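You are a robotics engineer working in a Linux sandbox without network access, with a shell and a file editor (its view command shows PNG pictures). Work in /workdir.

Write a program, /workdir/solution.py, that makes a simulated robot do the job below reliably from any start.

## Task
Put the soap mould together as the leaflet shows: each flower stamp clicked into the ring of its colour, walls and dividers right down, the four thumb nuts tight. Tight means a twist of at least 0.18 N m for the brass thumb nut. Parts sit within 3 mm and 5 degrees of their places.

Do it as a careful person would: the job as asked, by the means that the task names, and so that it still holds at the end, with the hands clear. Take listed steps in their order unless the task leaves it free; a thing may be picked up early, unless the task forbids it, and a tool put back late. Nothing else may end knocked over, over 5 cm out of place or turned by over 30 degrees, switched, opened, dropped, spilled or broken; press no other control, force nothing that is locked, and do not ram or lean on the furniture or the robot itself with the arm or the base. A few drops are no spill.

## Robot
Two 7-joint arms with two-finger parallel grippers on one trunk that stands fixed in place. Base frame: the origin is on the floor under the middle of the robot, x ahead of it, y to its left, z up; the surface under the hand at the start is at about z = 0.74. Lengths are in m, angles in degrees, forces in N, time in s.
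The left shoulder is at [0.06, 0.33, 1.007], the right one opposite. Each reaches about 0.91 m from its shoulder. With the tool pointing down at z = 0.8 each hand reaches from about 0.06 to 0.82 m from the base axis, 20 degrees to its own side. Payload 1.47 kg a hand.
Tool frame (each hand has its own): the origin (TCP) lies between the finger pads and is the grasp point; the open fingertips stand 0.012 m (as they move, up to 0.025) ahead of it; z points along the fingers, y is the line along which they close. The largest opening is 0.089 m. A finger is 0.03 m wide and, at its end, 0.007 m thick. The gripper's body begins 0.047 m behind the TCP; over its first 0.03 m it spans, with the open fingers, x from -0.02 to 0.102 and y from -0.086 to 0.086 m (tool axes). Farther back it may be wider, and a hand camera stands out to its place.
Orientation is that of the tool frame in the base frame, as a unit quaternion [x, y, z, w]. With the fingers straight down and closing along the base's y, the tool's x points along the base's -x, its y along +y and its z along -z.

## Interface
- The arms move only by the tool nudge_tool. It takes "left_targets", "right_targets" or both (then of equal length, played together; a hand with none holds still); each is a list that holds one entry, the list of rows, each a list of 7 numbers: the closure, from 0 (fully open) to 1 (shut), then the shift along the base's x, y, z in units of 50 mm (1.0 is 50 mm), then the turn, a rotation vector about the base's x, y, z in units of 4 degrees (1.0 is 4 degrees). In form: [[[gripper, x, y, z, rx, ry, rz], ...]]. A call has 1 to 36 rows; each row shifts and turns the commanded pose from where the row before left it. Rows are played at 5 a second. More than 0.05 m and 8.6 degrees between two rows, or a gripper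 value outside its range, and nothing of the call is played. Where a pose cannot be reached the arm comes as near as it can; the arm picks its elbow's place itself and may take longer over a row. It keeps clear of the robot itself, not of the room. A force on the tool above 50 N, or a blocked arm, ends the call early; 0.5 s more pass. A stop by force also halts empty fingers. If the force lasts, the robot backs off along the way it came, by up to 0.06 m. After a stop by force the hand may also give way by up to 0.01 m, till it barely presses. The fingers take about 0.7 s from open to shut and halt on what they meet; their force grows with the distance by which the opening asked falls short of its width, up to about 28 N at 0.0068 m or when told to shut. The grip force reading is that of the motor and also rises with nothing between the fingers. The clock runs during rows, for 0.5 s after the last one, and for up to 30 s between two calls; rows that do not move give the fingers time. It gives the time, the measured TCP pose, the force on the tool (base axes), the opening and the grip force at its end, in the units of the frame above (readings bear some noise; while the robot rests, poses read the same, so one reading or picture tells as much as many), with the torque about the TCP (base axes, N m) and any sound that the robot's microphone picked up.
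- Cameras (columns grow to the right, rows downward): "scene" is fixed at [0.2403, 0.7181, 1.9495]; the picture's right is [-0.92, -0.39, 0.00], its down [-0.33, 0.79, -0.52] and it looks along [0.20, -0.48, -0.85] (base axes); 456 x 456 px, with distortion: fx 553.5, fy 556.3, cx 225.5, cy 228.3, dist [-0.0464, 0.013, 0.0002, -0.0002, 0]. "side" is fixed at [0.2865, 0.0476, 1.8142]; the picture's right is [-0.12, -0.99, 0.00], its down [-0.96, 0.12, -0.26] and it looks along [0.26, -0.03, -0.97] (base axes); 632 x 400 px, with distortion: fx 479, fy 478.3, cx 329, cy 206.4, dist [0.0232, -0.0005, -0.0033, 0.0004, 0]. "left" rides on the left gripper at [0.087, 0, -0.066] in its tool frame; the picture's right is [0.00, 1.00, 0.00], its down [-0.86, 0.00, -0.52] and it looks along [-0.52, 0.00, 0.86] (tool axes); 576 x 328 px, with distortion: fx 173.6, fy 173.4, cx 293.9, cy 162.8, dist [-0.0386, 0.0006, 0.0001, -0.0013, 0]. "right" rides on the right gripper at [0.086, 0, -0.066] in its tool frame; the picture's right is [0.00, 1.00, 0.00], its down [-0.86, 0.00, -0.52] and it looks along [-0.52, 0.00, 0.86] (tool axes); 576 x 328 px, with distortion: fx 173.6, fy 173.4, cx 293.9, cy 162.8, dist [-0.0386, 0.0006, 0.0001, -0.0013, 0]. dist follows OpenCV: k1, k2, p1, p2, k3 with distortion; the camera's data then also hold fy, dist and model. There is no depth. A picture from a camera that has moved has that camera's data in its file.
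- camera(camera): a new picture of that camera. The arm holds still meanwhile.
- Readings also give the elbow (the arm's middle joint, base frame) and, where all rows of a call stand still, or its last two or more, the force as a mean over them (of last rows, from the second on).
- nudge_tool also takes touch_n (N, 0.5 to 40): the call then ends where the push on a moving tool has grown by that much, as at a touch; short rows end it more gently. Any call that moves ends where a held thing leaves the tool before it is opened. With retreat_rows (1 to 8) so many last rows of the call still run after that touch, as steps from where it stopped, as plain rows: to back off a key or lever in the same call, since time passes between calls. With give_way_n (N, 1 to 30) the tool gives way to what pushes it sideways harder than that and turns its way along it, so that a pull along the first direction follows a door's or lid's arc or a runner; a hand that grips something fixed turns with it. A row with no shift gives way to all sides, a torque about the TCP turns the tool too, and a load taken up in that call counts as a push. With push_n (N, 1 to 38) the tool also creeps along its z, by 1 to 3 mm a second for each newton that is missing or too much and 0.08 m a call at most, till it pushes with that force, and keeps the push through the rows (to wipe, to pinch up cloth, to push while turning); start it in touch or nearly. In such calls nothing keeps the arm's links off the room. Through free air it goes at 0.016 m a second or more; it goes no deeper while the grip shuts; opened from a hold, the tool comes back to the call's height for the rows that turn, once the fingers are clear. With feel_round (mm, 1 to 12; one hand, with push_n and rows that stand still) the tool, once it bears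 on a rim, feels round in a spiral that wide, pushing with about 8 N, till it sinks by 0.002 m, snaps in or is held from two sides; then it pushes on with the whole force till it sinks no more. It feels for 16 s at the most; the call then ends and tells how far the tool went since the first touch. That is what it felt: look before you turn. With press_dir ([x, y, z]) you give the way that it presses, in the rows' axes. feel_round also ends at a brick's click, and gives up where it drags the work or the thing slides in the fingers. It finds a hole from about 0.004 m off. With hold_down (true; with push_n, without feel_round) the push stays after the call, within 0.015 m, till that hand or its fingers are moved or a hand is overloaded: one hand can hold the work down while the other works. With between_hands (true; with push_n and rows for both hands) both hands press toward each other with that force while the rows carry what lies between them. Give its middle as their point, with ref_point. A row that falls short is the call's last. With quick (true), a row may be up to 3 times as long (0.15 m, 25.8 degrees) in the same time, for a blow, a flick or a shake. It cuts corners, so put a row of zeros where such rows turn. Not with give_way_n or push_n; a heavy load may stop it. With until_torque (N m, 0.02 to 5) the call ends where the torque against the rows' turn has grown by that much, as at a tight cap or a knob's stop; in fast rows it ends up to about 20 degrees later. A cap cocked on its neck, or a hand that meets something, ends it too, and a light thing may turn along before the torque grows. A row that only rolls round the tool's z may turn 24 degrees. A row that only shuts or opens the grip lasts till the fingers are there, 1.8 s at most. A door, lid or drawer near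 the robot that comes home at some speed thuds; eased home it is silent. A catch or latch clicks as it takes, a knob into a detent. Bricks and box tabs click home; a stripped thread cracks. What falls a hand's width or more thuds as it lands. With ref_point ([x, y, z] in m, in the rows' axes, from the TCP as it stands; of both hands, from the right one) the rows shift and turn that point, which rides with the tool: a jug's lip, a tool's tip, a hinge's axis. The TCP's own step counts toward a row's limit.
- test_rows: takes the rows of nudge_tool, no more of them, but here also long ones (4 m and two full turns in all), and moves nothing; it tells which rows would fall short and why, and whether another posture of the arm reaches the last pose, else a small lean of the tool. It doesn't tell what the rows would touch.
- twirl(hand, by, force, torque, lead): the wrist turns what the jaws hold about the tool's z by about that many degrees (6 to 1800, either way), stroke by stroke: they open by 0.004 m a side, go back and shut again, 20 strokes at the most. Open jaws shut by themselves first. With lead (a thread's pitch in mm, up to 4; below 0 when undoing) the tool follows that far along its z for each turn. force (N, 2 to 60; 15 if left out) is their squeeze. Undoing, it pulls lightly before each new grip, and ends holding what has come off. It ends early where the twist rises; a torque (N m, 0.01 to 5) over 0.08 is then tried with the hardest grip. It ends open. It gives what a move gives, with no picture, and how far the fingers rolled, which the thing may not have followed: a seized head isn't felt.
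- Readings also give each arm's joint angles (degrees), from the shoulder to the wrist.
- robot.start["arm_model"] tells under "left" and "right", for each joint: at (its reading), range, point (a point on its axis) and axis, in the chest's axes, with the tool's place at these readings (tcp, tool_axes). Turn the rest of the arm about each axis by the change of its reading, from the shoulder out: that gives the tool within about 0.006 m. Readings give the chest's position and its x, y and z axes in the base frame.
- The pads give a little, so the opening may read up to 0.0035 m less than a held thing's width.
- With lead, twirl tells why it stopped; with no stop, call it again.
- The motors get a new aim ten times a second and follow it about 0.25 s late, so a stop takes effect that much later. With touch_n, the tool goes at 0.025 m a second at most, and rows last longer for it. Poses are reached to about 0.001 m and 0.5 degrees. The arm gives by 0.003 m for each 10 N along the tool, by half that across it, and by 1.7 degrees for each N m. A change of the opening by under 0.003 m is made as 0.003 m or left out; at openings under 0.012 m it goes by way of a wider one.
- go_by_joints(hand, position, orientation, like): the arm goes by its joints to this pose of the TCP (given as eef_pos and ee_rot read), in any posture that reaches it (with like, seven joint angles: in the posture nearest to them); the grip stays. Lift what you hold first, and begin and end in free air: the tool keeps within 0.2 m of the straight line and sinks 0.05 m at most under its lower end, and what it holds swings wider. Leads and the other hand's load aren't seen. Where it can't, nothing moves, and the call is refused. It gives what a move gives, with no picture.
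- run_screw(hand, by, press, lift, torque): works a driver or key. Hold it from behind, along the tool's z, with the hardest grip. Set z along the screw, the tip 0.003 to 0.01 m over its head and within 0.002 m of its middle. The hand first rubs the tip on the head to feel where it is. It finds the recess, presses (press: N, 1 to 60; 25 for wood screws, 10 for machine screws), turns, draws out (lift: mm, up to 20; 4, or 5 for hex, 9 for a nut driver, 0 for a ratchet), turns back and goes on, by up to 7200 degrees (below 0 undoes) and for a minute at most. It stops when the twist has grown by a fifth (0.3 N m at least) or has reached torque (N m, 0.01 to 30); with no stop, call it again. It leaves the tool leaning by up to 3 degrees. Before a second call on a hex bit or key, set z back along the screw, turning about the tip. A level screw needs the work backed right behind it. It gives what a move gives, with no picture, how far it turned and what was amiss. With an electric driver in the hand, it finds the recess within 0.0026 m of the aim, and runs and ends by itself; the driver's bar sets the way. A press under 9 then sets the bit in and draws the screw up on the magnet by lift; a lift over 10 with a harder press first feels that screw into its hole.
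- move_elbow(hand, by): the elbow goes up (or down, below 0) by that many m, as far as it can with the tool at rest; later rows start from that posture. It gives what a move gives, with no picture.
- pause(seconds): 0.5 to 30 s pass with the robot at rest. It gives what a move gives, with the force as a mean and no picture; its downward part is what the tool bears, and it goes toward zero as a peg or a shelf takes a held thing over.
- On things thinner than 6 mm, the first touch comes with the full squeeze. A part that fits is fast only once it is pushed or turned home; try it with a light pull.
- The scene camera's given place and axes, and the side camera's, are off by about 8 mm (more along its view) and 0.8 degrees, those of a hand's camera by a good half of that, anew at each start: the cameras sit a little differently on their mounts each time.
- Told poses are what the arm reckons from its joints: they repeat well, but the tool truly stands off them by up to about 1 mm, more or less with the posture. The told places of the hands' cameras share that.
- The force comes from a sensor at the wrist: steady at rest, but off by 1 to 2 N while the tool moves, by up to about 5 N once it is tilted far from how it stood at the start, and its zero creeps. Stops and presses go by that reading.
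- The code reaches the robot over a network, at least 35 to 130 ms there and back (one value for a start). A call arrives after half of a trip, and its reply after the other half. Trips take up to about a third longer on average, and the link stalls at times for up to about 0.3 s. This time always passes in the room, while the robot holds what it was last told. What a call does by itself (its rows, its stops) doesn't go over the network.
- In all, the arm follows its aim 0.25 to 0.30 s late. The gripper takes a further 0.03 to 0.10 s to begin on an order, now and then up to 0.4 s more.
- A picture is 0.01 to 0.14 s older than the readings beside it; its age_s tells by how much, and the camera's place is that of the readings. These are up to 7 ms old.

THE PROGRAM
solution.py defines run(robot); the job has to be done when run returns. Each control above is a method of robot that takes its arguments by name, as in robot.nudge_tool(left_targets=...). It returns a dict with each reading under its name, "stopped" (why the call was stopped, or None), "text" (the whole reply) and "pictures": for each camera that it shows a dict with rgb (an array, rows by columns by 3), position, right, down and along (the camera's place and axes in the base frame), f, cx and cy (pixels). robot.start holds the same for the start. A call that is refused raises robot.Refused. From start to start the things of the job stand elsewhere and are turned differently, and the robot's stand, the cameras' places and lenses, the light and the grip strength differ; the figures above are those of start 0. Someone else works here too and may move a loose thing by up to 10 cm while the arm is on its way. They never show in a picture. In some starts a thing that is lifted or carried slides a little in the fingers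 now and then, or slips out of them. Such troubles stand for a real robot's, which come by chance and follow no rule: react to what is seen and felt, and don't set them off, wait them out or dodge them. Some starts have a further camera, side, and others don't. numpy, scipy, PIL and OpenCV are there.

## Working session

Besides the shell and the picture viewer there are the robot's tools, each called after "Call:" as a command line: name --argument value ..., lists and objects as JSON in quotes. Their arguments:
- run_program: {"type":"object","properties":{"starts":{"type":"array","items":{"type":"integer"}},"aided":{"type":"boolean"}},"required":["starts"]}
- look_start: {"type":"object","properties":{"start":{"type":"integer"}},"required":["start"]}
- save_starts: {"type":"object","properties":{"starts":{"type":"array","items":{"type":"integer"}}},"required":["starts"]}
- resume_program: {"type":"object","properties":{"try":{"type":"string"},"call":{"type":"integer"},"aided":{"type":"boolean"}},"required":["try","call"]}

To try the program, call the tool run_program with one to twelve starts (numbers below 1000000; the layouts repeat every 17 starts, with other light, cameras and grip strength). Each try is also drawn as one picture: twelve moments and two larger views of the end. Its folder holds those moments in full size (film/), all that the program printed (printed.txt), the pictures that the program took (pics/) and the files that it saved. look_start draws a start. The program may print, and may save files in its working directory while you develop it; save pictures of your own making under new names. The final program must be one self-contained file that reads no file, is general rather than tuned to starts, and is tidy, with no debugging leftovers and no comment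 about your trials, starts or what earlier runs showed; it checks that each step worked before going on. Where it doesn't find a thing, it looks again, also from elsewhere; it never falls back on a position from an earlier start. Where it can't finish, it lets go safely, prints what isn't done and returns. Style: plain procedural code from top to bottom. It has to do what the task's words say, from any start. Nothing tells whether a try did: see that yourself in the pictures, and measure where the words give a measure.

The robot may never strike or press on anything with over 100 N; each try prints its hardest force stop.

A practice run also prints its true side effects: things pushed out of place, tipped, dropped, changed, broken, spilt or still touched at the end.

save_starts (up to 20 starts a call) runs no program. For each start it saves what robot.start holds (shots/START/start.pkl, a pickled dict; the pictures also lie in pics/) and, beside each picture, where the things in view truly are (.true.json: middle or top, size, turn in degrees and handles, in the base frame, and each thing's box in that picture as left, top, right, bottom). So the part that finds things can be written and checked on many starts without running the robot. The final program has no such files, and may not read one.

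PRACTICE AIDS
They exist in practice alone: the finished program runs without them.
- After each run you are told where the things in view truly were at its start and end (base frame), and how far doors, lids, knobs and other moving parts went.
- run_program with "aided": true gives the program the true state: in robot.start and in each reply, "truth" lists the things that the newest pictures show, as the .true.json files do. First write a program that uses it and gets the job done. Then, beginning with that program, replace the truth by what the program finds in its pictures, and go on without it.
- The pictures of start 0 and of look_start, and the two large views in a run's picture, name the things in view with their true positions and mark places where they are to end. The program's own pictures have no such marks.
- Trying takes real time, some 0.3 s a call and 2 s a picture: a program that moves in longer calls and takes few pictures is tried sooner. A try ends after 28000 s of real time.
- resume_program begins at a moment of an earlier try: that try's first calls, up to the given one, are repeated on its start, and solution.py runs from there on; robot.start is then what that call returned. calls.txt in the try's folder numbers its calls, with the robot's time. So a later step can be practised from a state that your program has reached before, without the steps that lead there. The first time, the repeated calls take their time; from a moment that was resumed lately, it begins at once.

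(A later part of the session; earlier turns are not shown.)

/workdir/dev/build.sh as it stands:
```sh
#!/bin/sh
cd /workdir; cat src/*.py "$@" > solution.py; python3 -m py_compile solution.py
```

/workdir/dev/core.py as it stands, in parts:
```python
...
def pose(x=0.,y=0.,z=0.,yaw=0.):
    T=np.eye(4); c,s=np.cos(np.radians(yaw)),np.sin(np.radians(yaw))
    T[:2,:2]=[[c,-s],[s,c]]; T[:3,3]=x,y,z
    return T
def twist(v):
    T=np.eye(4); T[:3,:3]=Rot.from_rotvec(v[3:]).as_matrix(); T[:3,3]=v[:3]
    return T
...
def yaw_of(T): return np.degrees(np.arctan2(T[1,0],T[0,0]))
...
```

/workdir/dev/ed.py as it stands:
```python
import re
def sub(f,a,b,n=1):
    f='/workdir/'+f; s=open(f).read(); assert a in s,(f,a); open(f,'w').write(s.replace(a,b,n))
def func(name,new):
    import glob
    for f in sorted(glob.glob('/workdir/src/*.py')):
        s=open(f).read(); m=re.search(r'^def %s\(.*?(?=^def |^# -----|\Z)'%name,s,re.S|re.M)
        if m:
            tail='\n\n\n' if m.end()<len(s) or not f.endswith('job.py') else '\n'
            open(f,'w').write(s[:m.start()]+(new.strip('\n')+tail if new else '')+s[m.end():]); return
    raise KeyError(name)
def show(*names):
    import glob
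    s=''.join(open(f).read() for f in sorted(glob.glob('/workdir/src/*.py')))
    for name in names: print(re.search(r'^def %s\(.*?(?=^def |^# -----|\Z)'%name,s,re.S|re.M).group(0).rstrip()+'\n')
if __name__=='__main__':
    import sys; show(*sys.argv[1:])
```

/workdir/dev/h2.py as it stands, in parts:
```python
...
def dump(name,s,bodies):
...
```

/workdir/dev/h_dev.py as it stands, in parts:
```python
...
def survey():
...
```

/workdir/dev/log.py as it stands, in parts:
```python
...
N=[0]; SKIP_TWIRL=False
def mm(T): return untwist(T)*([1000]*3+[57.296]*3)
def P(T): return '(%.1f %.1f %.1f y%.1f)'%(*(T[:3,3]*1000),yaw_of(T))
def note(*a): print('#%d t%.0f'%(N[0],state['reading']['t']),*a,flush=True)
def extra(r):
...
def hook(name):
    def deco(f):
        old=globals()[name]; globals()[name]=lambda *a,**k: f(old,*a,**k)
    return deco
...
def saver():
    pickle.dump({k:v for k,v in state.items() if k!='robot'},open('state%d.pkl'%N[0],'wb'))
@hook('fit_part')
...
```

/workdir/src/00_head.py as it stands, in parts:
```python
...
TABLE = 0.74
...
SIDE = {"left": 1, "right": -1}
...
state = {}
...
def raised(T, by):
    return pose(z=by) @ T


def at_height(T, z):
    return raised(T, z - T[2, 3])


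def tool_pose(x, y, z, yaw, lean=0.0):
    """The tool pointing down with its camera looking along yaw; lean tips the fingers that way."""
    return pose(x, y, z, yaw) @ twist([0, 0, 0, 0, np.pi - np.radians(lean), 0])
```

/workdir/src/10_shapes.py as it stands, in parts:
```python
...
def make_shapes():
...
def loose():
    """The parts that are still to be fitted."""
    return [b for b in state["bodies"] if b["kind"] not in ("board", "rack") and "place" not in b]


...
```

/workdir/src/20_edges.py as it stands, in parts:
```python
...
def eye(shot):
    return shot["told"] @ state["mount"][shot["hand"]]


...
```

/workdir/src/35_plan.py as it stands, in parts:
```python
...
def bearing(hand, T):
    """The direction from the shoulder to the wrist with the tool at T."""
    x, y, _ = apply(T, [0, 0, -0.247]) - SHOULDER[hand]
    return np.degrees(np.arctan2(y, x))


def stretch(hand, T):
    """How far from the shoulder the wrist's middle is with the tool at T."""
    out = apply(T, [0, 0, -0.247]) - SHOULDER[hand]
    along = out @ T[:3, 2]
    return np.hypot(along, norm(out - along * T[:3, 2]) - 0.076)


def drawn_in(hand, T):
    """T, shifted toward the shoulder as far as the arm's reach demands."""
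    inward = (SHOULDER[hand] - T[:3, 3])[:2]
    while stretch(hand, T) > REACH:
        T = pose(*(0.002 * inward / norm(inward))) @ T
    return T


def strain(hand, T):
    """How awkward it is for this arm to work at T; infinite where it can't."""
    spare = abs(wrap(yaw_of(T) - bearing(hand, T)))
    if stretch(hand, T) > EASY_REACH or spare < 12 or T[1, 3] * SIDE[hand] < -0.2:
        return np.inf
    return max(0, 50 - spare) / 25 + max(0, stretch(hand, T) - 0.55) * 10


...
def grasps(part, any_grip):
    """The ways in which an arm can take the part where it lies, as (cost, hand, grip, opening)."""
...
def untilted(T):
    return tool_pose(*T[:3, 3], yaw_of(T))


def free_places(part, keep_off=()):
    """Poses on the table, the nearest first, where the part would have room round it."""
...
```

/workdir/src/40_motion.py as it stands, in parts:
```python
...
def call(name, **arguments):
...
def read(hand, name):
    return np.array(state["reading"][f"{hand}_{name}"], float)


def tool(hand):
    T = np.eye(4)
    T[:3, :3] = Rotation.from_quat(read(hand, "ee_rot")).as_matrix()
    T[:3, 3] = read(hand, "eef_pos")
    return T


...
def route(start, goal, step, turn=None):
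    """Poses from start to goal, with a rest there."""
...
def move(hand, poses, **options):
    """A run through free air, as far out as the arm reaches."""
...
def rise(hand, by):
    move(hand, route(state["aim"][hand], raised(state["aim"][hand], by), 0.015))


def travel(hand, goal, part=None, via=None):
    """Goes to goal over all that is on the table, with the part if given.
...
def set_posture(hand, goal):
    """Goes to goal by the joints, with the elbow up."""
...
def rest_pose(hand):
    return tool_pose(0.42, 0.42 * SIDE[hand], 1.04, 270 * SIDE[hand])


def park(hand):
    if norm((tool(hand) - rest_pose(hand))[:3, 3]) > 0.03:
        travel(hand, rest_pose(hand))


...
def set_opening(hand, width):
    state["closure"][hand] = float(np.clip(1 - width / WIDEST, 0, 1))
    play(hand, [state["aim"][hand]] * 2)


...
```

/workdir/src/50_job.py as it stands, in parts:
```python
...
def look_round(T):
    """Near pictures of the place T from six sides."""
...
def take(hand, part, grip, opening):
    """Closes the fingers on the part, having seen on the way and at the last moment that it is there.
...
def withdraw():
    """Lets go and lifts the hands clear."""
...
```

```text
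truly, at the end (base frame, m): soap mould board middle [0.531, 0.068, 0.783], turned -94.0 degrees; long side wall middle [0.443, 0.075, 0.782], turned -94.0 degrees; blue end wall middle [0.524, -0.018, 0.782], turned -4.0 degrees; wooden clamp bar middle [0.699, -0.272, 0.746], turned -78.0 degrees; long side wall middle [0.618, 0.062, 0.782], turned 86.0 degrees; blue end wall middle [0.536, 0.156, 0.782], turned 176.0 degrees; wooden clamp bar middle [0.715, -0.424, 0.746], turned -74.0 degrees; long divider with two notches middle [0.531, 0.068, 0.782], turned -94.0 degrees; cross divider with one notch middle [0.529, 0.04, 0.783], turned -4.0 degrees; cross divider with one notch middle [0.751, 0.305, 0.758], turned -84.0 degrees; orange flower stamp middle [0.574, 0.12, 0.767], turned -124.0 degrees; orange flower stamp middle [0.495, 0.126, 0.767], turned 49.0 degrees; purple flower stamp middle [0.57, 0.065, 0.767], turned -87.0 degrees; purple flower stamp middle [0.491, 0.071, 0.767], turned -167.0 degrees; green flower stamp middle [0.487, 0.016, 0.767], turned -117.0 degrees; green flower stamp middle [0.566, 0.01, 0.767], turned -81.0 degrees
2 -0.1 -0. ] 0.81
#666 t1061 survey cpu18 ['green', 'purple', 'orange'] board 531,68,86; side wall 618,62,86; side wall 444,74,-94; end wall 525,-18,-4; end wall 537,155,176; cross divider 529,41,176; long divider 531,68,86; stamp 575,121,-4; stamp 494,125,-4; stamp 491,70,-34; stamp 571,67,-4; stamp 487,16,-4; stamp 567,11,-4; rack 719,301,96; bar 717,-428,16; bar 701,-276,12; nut 600,239,0; nut 576,-420,-0; nut 560,420,0; nut 513,-418,-0;
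#666 t1061 TROUBLE no cross divider is to be seen ['assemble', 'advance']
Looking again: no cross divider is to be seen.
#687 t1122    mould [-0.  -0.2  0.2 -0. ] 0.82
#687 t1122    mould [ 0.  -0.1  0.1 -0. ] 0.82
#687 t1122 survey cpu14 ['green', 'purple', 'orange'] board 530,68,86; side wall 618,62,86; side wall 444,74,-94; end wall 524,-18,-4; end wall 537,155,176; cross divider 529,41,176; long divider 530,68,86; stamp 574,121,-4; stamp 494,125,-4; stamp 490,70,-34; stamp 570,67,-4; stamp 487,16,-4; stamp 567,11,-4; rack 719,301,96; bar 717,-429,16; bar 701,-276,12; nut 600,239,0; nut 560,420,-0; nut 576,-420,-0; nut 513,-419,0;
#687 t1122 TROUBLE no cross divider is to be seen ['assemble', 'advance']
Looking again: no cross divider is to be seen.
#709 t1181    mould [ 0.  -0.2  0.2  0. ] 0.81
#709 t1181    mould [ 0.  -0.2  0.3  0. ] 0.81
#709 t1181 survey cpu16 ['green', 'purple', 'orange'] board 530,68,86; side wall 618,63,86; side wall 443,74,-94; end wall 524,-18,-4; end wall 537,155,176; cross divider 528,41,176; long divider 530,68,86; stamp 574,121,-4; stamp 494,126,-4; stamp 490,71,-34; stamp 570,67,-4; stamp 486,16,-4; stamp 566,11,-4; rack 719,301,96; bar 717,-428,16; bar 701,-276,12; nut 600,240,0; nut 576,-419,-0; nut 560,420,0; nut 512,-418,-0;
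#709 t1181 TROUBLE no cross divider is to be seen ['assemble', 'advance']
Looking again: no cross divider is to be seen.
#730 t1240    mould [-0.5  0.2 -2.3 -0. ] 0.73
#730 t1240 survey cpu11 ['green', 'purple', 'orange'] board 531,67,86; side wall 618,61,86; side wall 444,73,-94; end wall 524,-19,-4; end wall 537,154,176; cross divider 529,39,176; long divider 531,67,86; stamp 575,119,-4; stamp 495,124,-4; stamp 491,69,-34; stamp 571,65,-4; stamp 487,14,-4; stamp 567,9,-4; rack 719,301,96; bar 716,-429,16; bar 700,-278,12; nut 601,239,0; nut 575,-420,-0; nut 560,420,0; nut 512,-418,-0;
#730 t1240 TROUBLE no cross divider is to be seen ['assemble', 'advance']
Not finished: no cross divider is to be seen. Still to be fitted: 1 x cross divider, 2 x bar, 4 x nut.

start 110: the program ran to its end; ended at 1922 s after 851 calls; force stops 0; side effects: none; picture: runs/020_start110/film.png
truly, at the start (base frame, m): soap mould board middle [0.679, 0.062, 0.783], turned -175.0 degrees; long side wall middle [0.48, 0.306, 0.762], turned -83.0 degrees; blue end wall middle [0.721, -0.106, 0.762], turned -8.0 degrees; wooden clamp bar middle [0.767, -0.244, 0.746], turned -89.0 degrees; long side wall middle [0.541, 0.406, 0.762], turned 92.0 degrees; blue end wall middle [0.789, -0.17, 0.762], turned 15.0 degrees; wooden clamp bar middle [0.843, -0.354, 0.746], turned -102.0 degrees; long divider with two notches middle [0.646, 0.273, 0.77], turned -77.0 degrees; cross divider with one notch middle [0.703, 0.286, 0.77], turned -77.0 degrees; cross divider with one notch middle [0.759, 0.298, 0.77], turned -77.0 degrees; orange flower stamp middle [0.474, -0.16, 0.747], turned -11.0 degrees; orange flower stamp middle [0.566, -0.371, 0.747], turned 130.0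 degrees; purple flower stamp middle [0.479, -0.27, 0.747], turned -151.0 degrees; purple flower stamp middle [0.502, -0.052, 0.747], turned -121.0 degrees; green flower stamp middle [0.497, -0.342, 0.747], turned 19.0 degrees; green flower stamp middle [0.551, -0.246, 0.747], turned 119.0 degrees
truly, at the end (base frame, m): soap mould board middle [0.551, 0.024, 0.783], turned -174.0 degrees; long side wall middle [0.561, -0.062, 0.782], turned 6.0 degrees; blue end wall middle [0.465, 0.015, 0.782], turned -84.0 degrees; wooden clamp bar middle [0.448, 0.013, 0.811], turned -174.0 degrees; long side wall middle [0.543, 0.112, 0.782], turned -174.0 degrees; blue end wall middle [0.638, 0.033, 0.782], turned 96.0 degrees; wooden clamp bar middle [0.653, 0.035, 0.811], turned 6.0 degrees; long divider with two notches middle [0.552, 0.025, 0.782], turned 6.0 degrees; cross divider with one notch middle [0.524, 0.022, 0.783], turned -84.0 degrees; cross divider with one notch middle [0.579, 0.028, 0.783], turned -84.0 degrees; orange flower stamp middle [0.602, 0.07, 0.767], turned 10.0 degrees; orange flower stamp middle [0.61, -0.01, 0.767], turned 136.0 degrees; purple flower stamp middle [0.555, -0.015, 0.767], turned -144.0 degrees; purple flower stamp middle [0.547, 0.064, 0.767], turned -116.0 degrees; green flower stamp middle [0.501, -0.021, 0.767], turned 24.0 degrees; green flower stamp middle [0.492, 0.058, 0.767], turned 126.0 degrees
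ose to the torque asked for
#756 t1588    mould [-0.4  0.3 -0.9 -0. ] 0.87 | nut [-0.4 -0.2 -0.3  0.  -0.  -0. ] 1.00/41
#756 t1588 TROUBLE no nut is to be seen ['assemble', 'advance']
Looking again: no nut is to be seen.
#778 t1636    mould [ 0.1  0.   0.1 -0. ] 0.85
#778 t1636 survey cpu12 ['green', 'purple', 'orange'] board 551,25,6; side wall 542,112,-174; side wall 560,-62,6; end wall 465,16,-84; end wall 638,33,96; bar 443,13,-84; bar 658,36,96; cross divider 524,23,96; cross divider 579,28,96; long divider 552,25,-174; stamp 601,70,21; stamp 609,-10,6; stamp 546,64,6; stamp 555,-15,6; stamp 491,59,6; stamp 500,-21,6; nut 435,100,6; nut 667,-51,6; nut 453,-74,6; rack 703,285,103; nut 516,-467,-0;
#778 t1636 == SHIFT nut right (515.5 -466.9 739.7 y-0.0) -> (520.0 -200.0 740.0 y-0.0) grip (0.0 0.0 29.0 y45.0) tilt0
#782 t1667    measure nut [0.4 0.  0.  0. ] 0.95/41
#784 t1670    measure nut [-0.3 -0.1  0.5  0. ] 0.93/85
#799 t1689    bear 4 floor759.0 end (519.8 -200.3 769.0 y44.9) side3.0 n13 777.1:0 775.0:0 773.5:0 771.8:0 770.3:0 769.0:2 769.0:3 769.0:7 769.0:1
#802 t1692    measure nut [-1.1 -0.   0.2  0. ] 0.81/42
#802 t1692 == SHIFT nut right (519.1 -200.8 740.2 y-0.0) -> (520.0 -200.0 740.0 y-0.0) grip (0.0 0.0 29.0 y75.0) tilt0
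#805 t1698    measure nut [ 0.3  0.2 -0.  -0. ] 0.90/41
#807 t1701    measure nut [-0.2 -0.1  0.1  0. ] 0.93/81
#821 t1718    bear 4 floor759.0 end (520.7 -200.0 769.1 y75.2) side1.9 n12 778.0:-0 776.6:-0 775.1:-0 772.5:-0 771.9:-0 770.3:-0 769.1:2 769.1:5 769.1:0
#824 t1720    measure nut [-0.3  0.3 -0.   0. ] 0.93/41
#824 t1720 == FIT nut yellow orange left (520.5 -199.8 740.0 y-0.0) -> (649.9 122.6 817.2 y5.8) grip (0.0 0.0 29.0 y90.0) o50
#828 t1733    measure nut [ 0.  -1.1  0.   0. ] 0.93/41
#830 t1736    measure nut [-0.  -0.2  0.3  0. ] 0.94/83
#833 t1744    mould [-0.5 -0.5 -0.1 -0. ] 0.85 | nut [-0.2 -0.7  0.1  0.1  0.  -0. ] 0.97/38
#845 t1757    bear 3 floor849.9 end (649.7 122.1 854.3 y96.0) side0.9 n8 859.5:-0 858.3:0 857.3:-0 855.6:0 854.3:-1 854.3:2 854.3:4 854.3:1
#846 t1820    ! twirl (649.6 122.0 850.9 y-24.2) o40.8 fingers rolled: 1020.0 / strokes: 7
#847 t1880    ! twirl (649.2 122.3 847.9 y-14.7) o40.5 fingers rolled: 890.0 / strokes: 6
#848 t1914    ! twirl (649.6 122.3 847.5 y130.3) o39.6 fingers rolled: 257.0 / strokes: 4 / stopped: the twist at the wrist rose to the torque asked for
#850 t1916    mould [0.5 0.3 0.2 0.1] 0.86 | nut [ 0.4 -0.1  0.6 -0.  -0.   0. ] 0.90/41
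The mould is assembled.

start 111: the program ran to its end; ended at 1775 s after 790 calls; force stops 0; side effects: none; picture: runs/020_start111/film.png
truly, at the start (base frame, m): soap mould board middle [0.648, 0.005, 0.783], turned -163.0 degrees; long side wall middle [0.429, 0.329, 0.762], turned -76.0 degrees; blue end wall middle [0.723, -0.21, 0.762], turned 3.0 degrees; wooden clamp bar middle [0.656, -0.328, 0.746], turned -83.0 degrees; long side wall middle [0.527, 0.328, 0.762], turned -75.0 degrees; blue end wall middle [0.637, -0.265, 0.762], turned -4.0 degrees; wooden clamp bar middle [0.603, -0.485, 0.746], turned -155.0 degrees; long divider with two notches middle [0.637, 0.267, 0.77], turned -77.0 degrees; cross divider with one notch middle [0.693, 0.28, 0.77], turned -77.0 degrees; cross divider with one notch middle [0.75, 0.292, 0.77], turned -77.0 degrees; orange flower stamp middle [0.435, -0.089, 0.747], turned 74.0 degrees; orange flower stamp middle [0.486, -0.347, 0.747], turned 17.0 degrees; purple flower stamp middle [0.418, -0.236, 0.747], turned -122.0 degrees; purple flower stamp middle [0.433, -0.172, 0.747], turned 23.0 degrees; green flower stamp middle [0.472, -0.408, 0.747], turned -131.0 degrees; green flower stamp middle [0.55, -0.206, 0.747], turned -70.0 degrees
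truly, at the end (base frame, m): soap mould board middle [0.509, 0.003, 0.783], turned -164.0 degrees; long side wall middle [0.487, 0.087, 0.782], turned -164.0 degrees; blue end wall middle [0.594, 0.027, 0.782], turned 106.0 degrees; wooden clamp bar middle [0.609, 0.031, 0.811], turned 16.0 degrees; long side wall middle [0.533, -0.082, 0.782], turned 16.0 degrees; blue end wall middle [0.426, -0.021, 0.782], turned -74.0 degrees; wooden clamp bar middle [0.411, -0.024, 0.811], turned -164.0 degrees; long divider with two notches middle [0.51, 0.002, 0.782], turned -164.0 degrees; cross divider with one notch middle [0.484, -0.005, 0.783], turned -75.0 degrees; cross divider with one notch middle [0.537, 0.01, 0.783], turned -75.0 degrees; orange flower stamp middle [0.552, 0.056, 0.767], turned 75.0 degrees; orange flower stamp middle [0.573, -0.021, 0.767], turned -41.0 degrees; purple flower stamp middle [0.52, -0.036, 0.767], turned -122.0 degrees; purple flower stamp middle [0.499, 0.042, 0.767], turned -37.0 degrees; green flower stamp middle [0.467, -0.05, 0.767], turned -130.0 degrees; green flower stamp middle [0.446, 0.027, 0.767], turned -115.0 degrees
.6  0. ] 0.91/81
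#720 t1239    mould [ 0.2  0.3 -1.3 -0.2] 0.86 | nut [-0.1 -0.7  0.2  0.  -0.   0. ] 0.92/38
#731 t1250    bear 3 floor849.4 end (589.9 118.0 853.7 y-74.3) side6.1 n7 858.4:0 857.1:0 856.1:0 856.0:0 854.1:-6 853.7:7 853.7:1
#732 t1313    ! twirl (590.8 116.4 847.9 y-25.5) o40.3 fingers rolled: 1210.0 / strokes: 7
#733 t1373    ! twirl (590.5 116.8 845.9 y-26.0) o39.6 fingers rolled: 900.0 / strokes: 6
#734 t1394    ! twirl (590.3 116.7 845.9 y155.9) o39.6 fingers rolled: 41.0 / strokes: 2 / stopped: the twist at the wrist rose to the torque asked for
#736 t1396    mould [ 0.4 -0.5  1.   0.1] 0.86 | nut [ 1.5 -1.   2.3  0.   0.   0. ] 0.95/41
#736 t1396 == FIT nut yellow orange right (407.6 -431.2 739.7 y0.0) -> (430.8 -110.8 817.7 y0.9) grip (0.0 0.0 29.0 y150.0) o50
#740 t1406    measure nut [-1.1  0.6  0.2  0. ] 0.80/41
#742 t1410    measure nut [ 0.3 -0.2  0.7  0. ] 0.90/77
#745 t1416    mould [-1.1  0.  -0.1 -0.1] 0.84 | nut [ 1.3 -0.6  2.2  0.   0.   0. ] 0.93/27
#757 t1428    bear 3 floor848.3 end (428.6 -110.3 852.8 y151.3) side1.8 n8 857.6:-0 856.5:-0 855.3:-0 854.1:-0 852.8:-2 852.8:3 852.8:5 852.8:0
#758 t1488    ! twirl (429.5 -110.6 849.4 y60.7) o40.7 fingers rolled: 990.0 / strokes: 7
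#759 t1548    ! twirl (429.4 -109.6 846.2 y60.5) o40.3 fingers rolled: 900.0 / strokes: 6
#760 t1581    ! twirl (428.3 -110.7 844.9 y-154.0) o39.6 fingers rolled: 259.0 / strokes: 4 / stopped: the twist at the wrist rose to the torque asked for
#762 t1583    mould [-0.4 -0.   0.1 -0.2] 0.88 | nut [-1.2  0.5 -0.7  0.  -0.   0. ] 1.00/42
#762 t1583 == FIT nut yellow orange right (470.7 -536.8 739.5 y-0.0) -> (636.8 -52.5 817.7 y0.7) grip (0.0 0.0 29.0 y105.0) o50
#765 t1589    measure nut [-0.5  0.9  0.2 -0. ] 0.98/41
#767 t1592    measure nut [ 0.2 -0.4  0.8  0. ] 0.97/79
#770 t1600    mould [ 0.5 -0.1  0.3 -0.1] 0.85 | nut [ 0.3 -0.7  0.9 -0.   0.   0. ] 0.97/34
#784 t1614    bear 3 floor850.0 end (636.3 -51.7 853.1 y105.8) side1.8 n10 858.5:0 857.4:0 856.0:0 855.1:0 854.4:0 853.1:1 853.1:2 853.1:4 853.1:1
#785 t1674    ! twirl (637.0 -52.6 850.5 y45.4) o39.6 fingers rolled: 960.0 / strokes: 6
#786 t1734    ! twirl (637.5 -52.4 847.6 y35.4) o39.6 fingers rolled: 910.0 / strokes: 6
#787 t1768    ! twirl (635.8 -51.8 846.6 y151.9) o39.6 fingers rolled: 285.0 / strokes: 4 / stopped: the twist at the wrist rose to the torque asked for
#789 t1770    mould [ 0.  -0.1 -0.5 -0. ] 0.83 | nut [ 1.  -0.6  1.9  0.   0.  -0. ] 0.88/41
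The mould is assembled.
```

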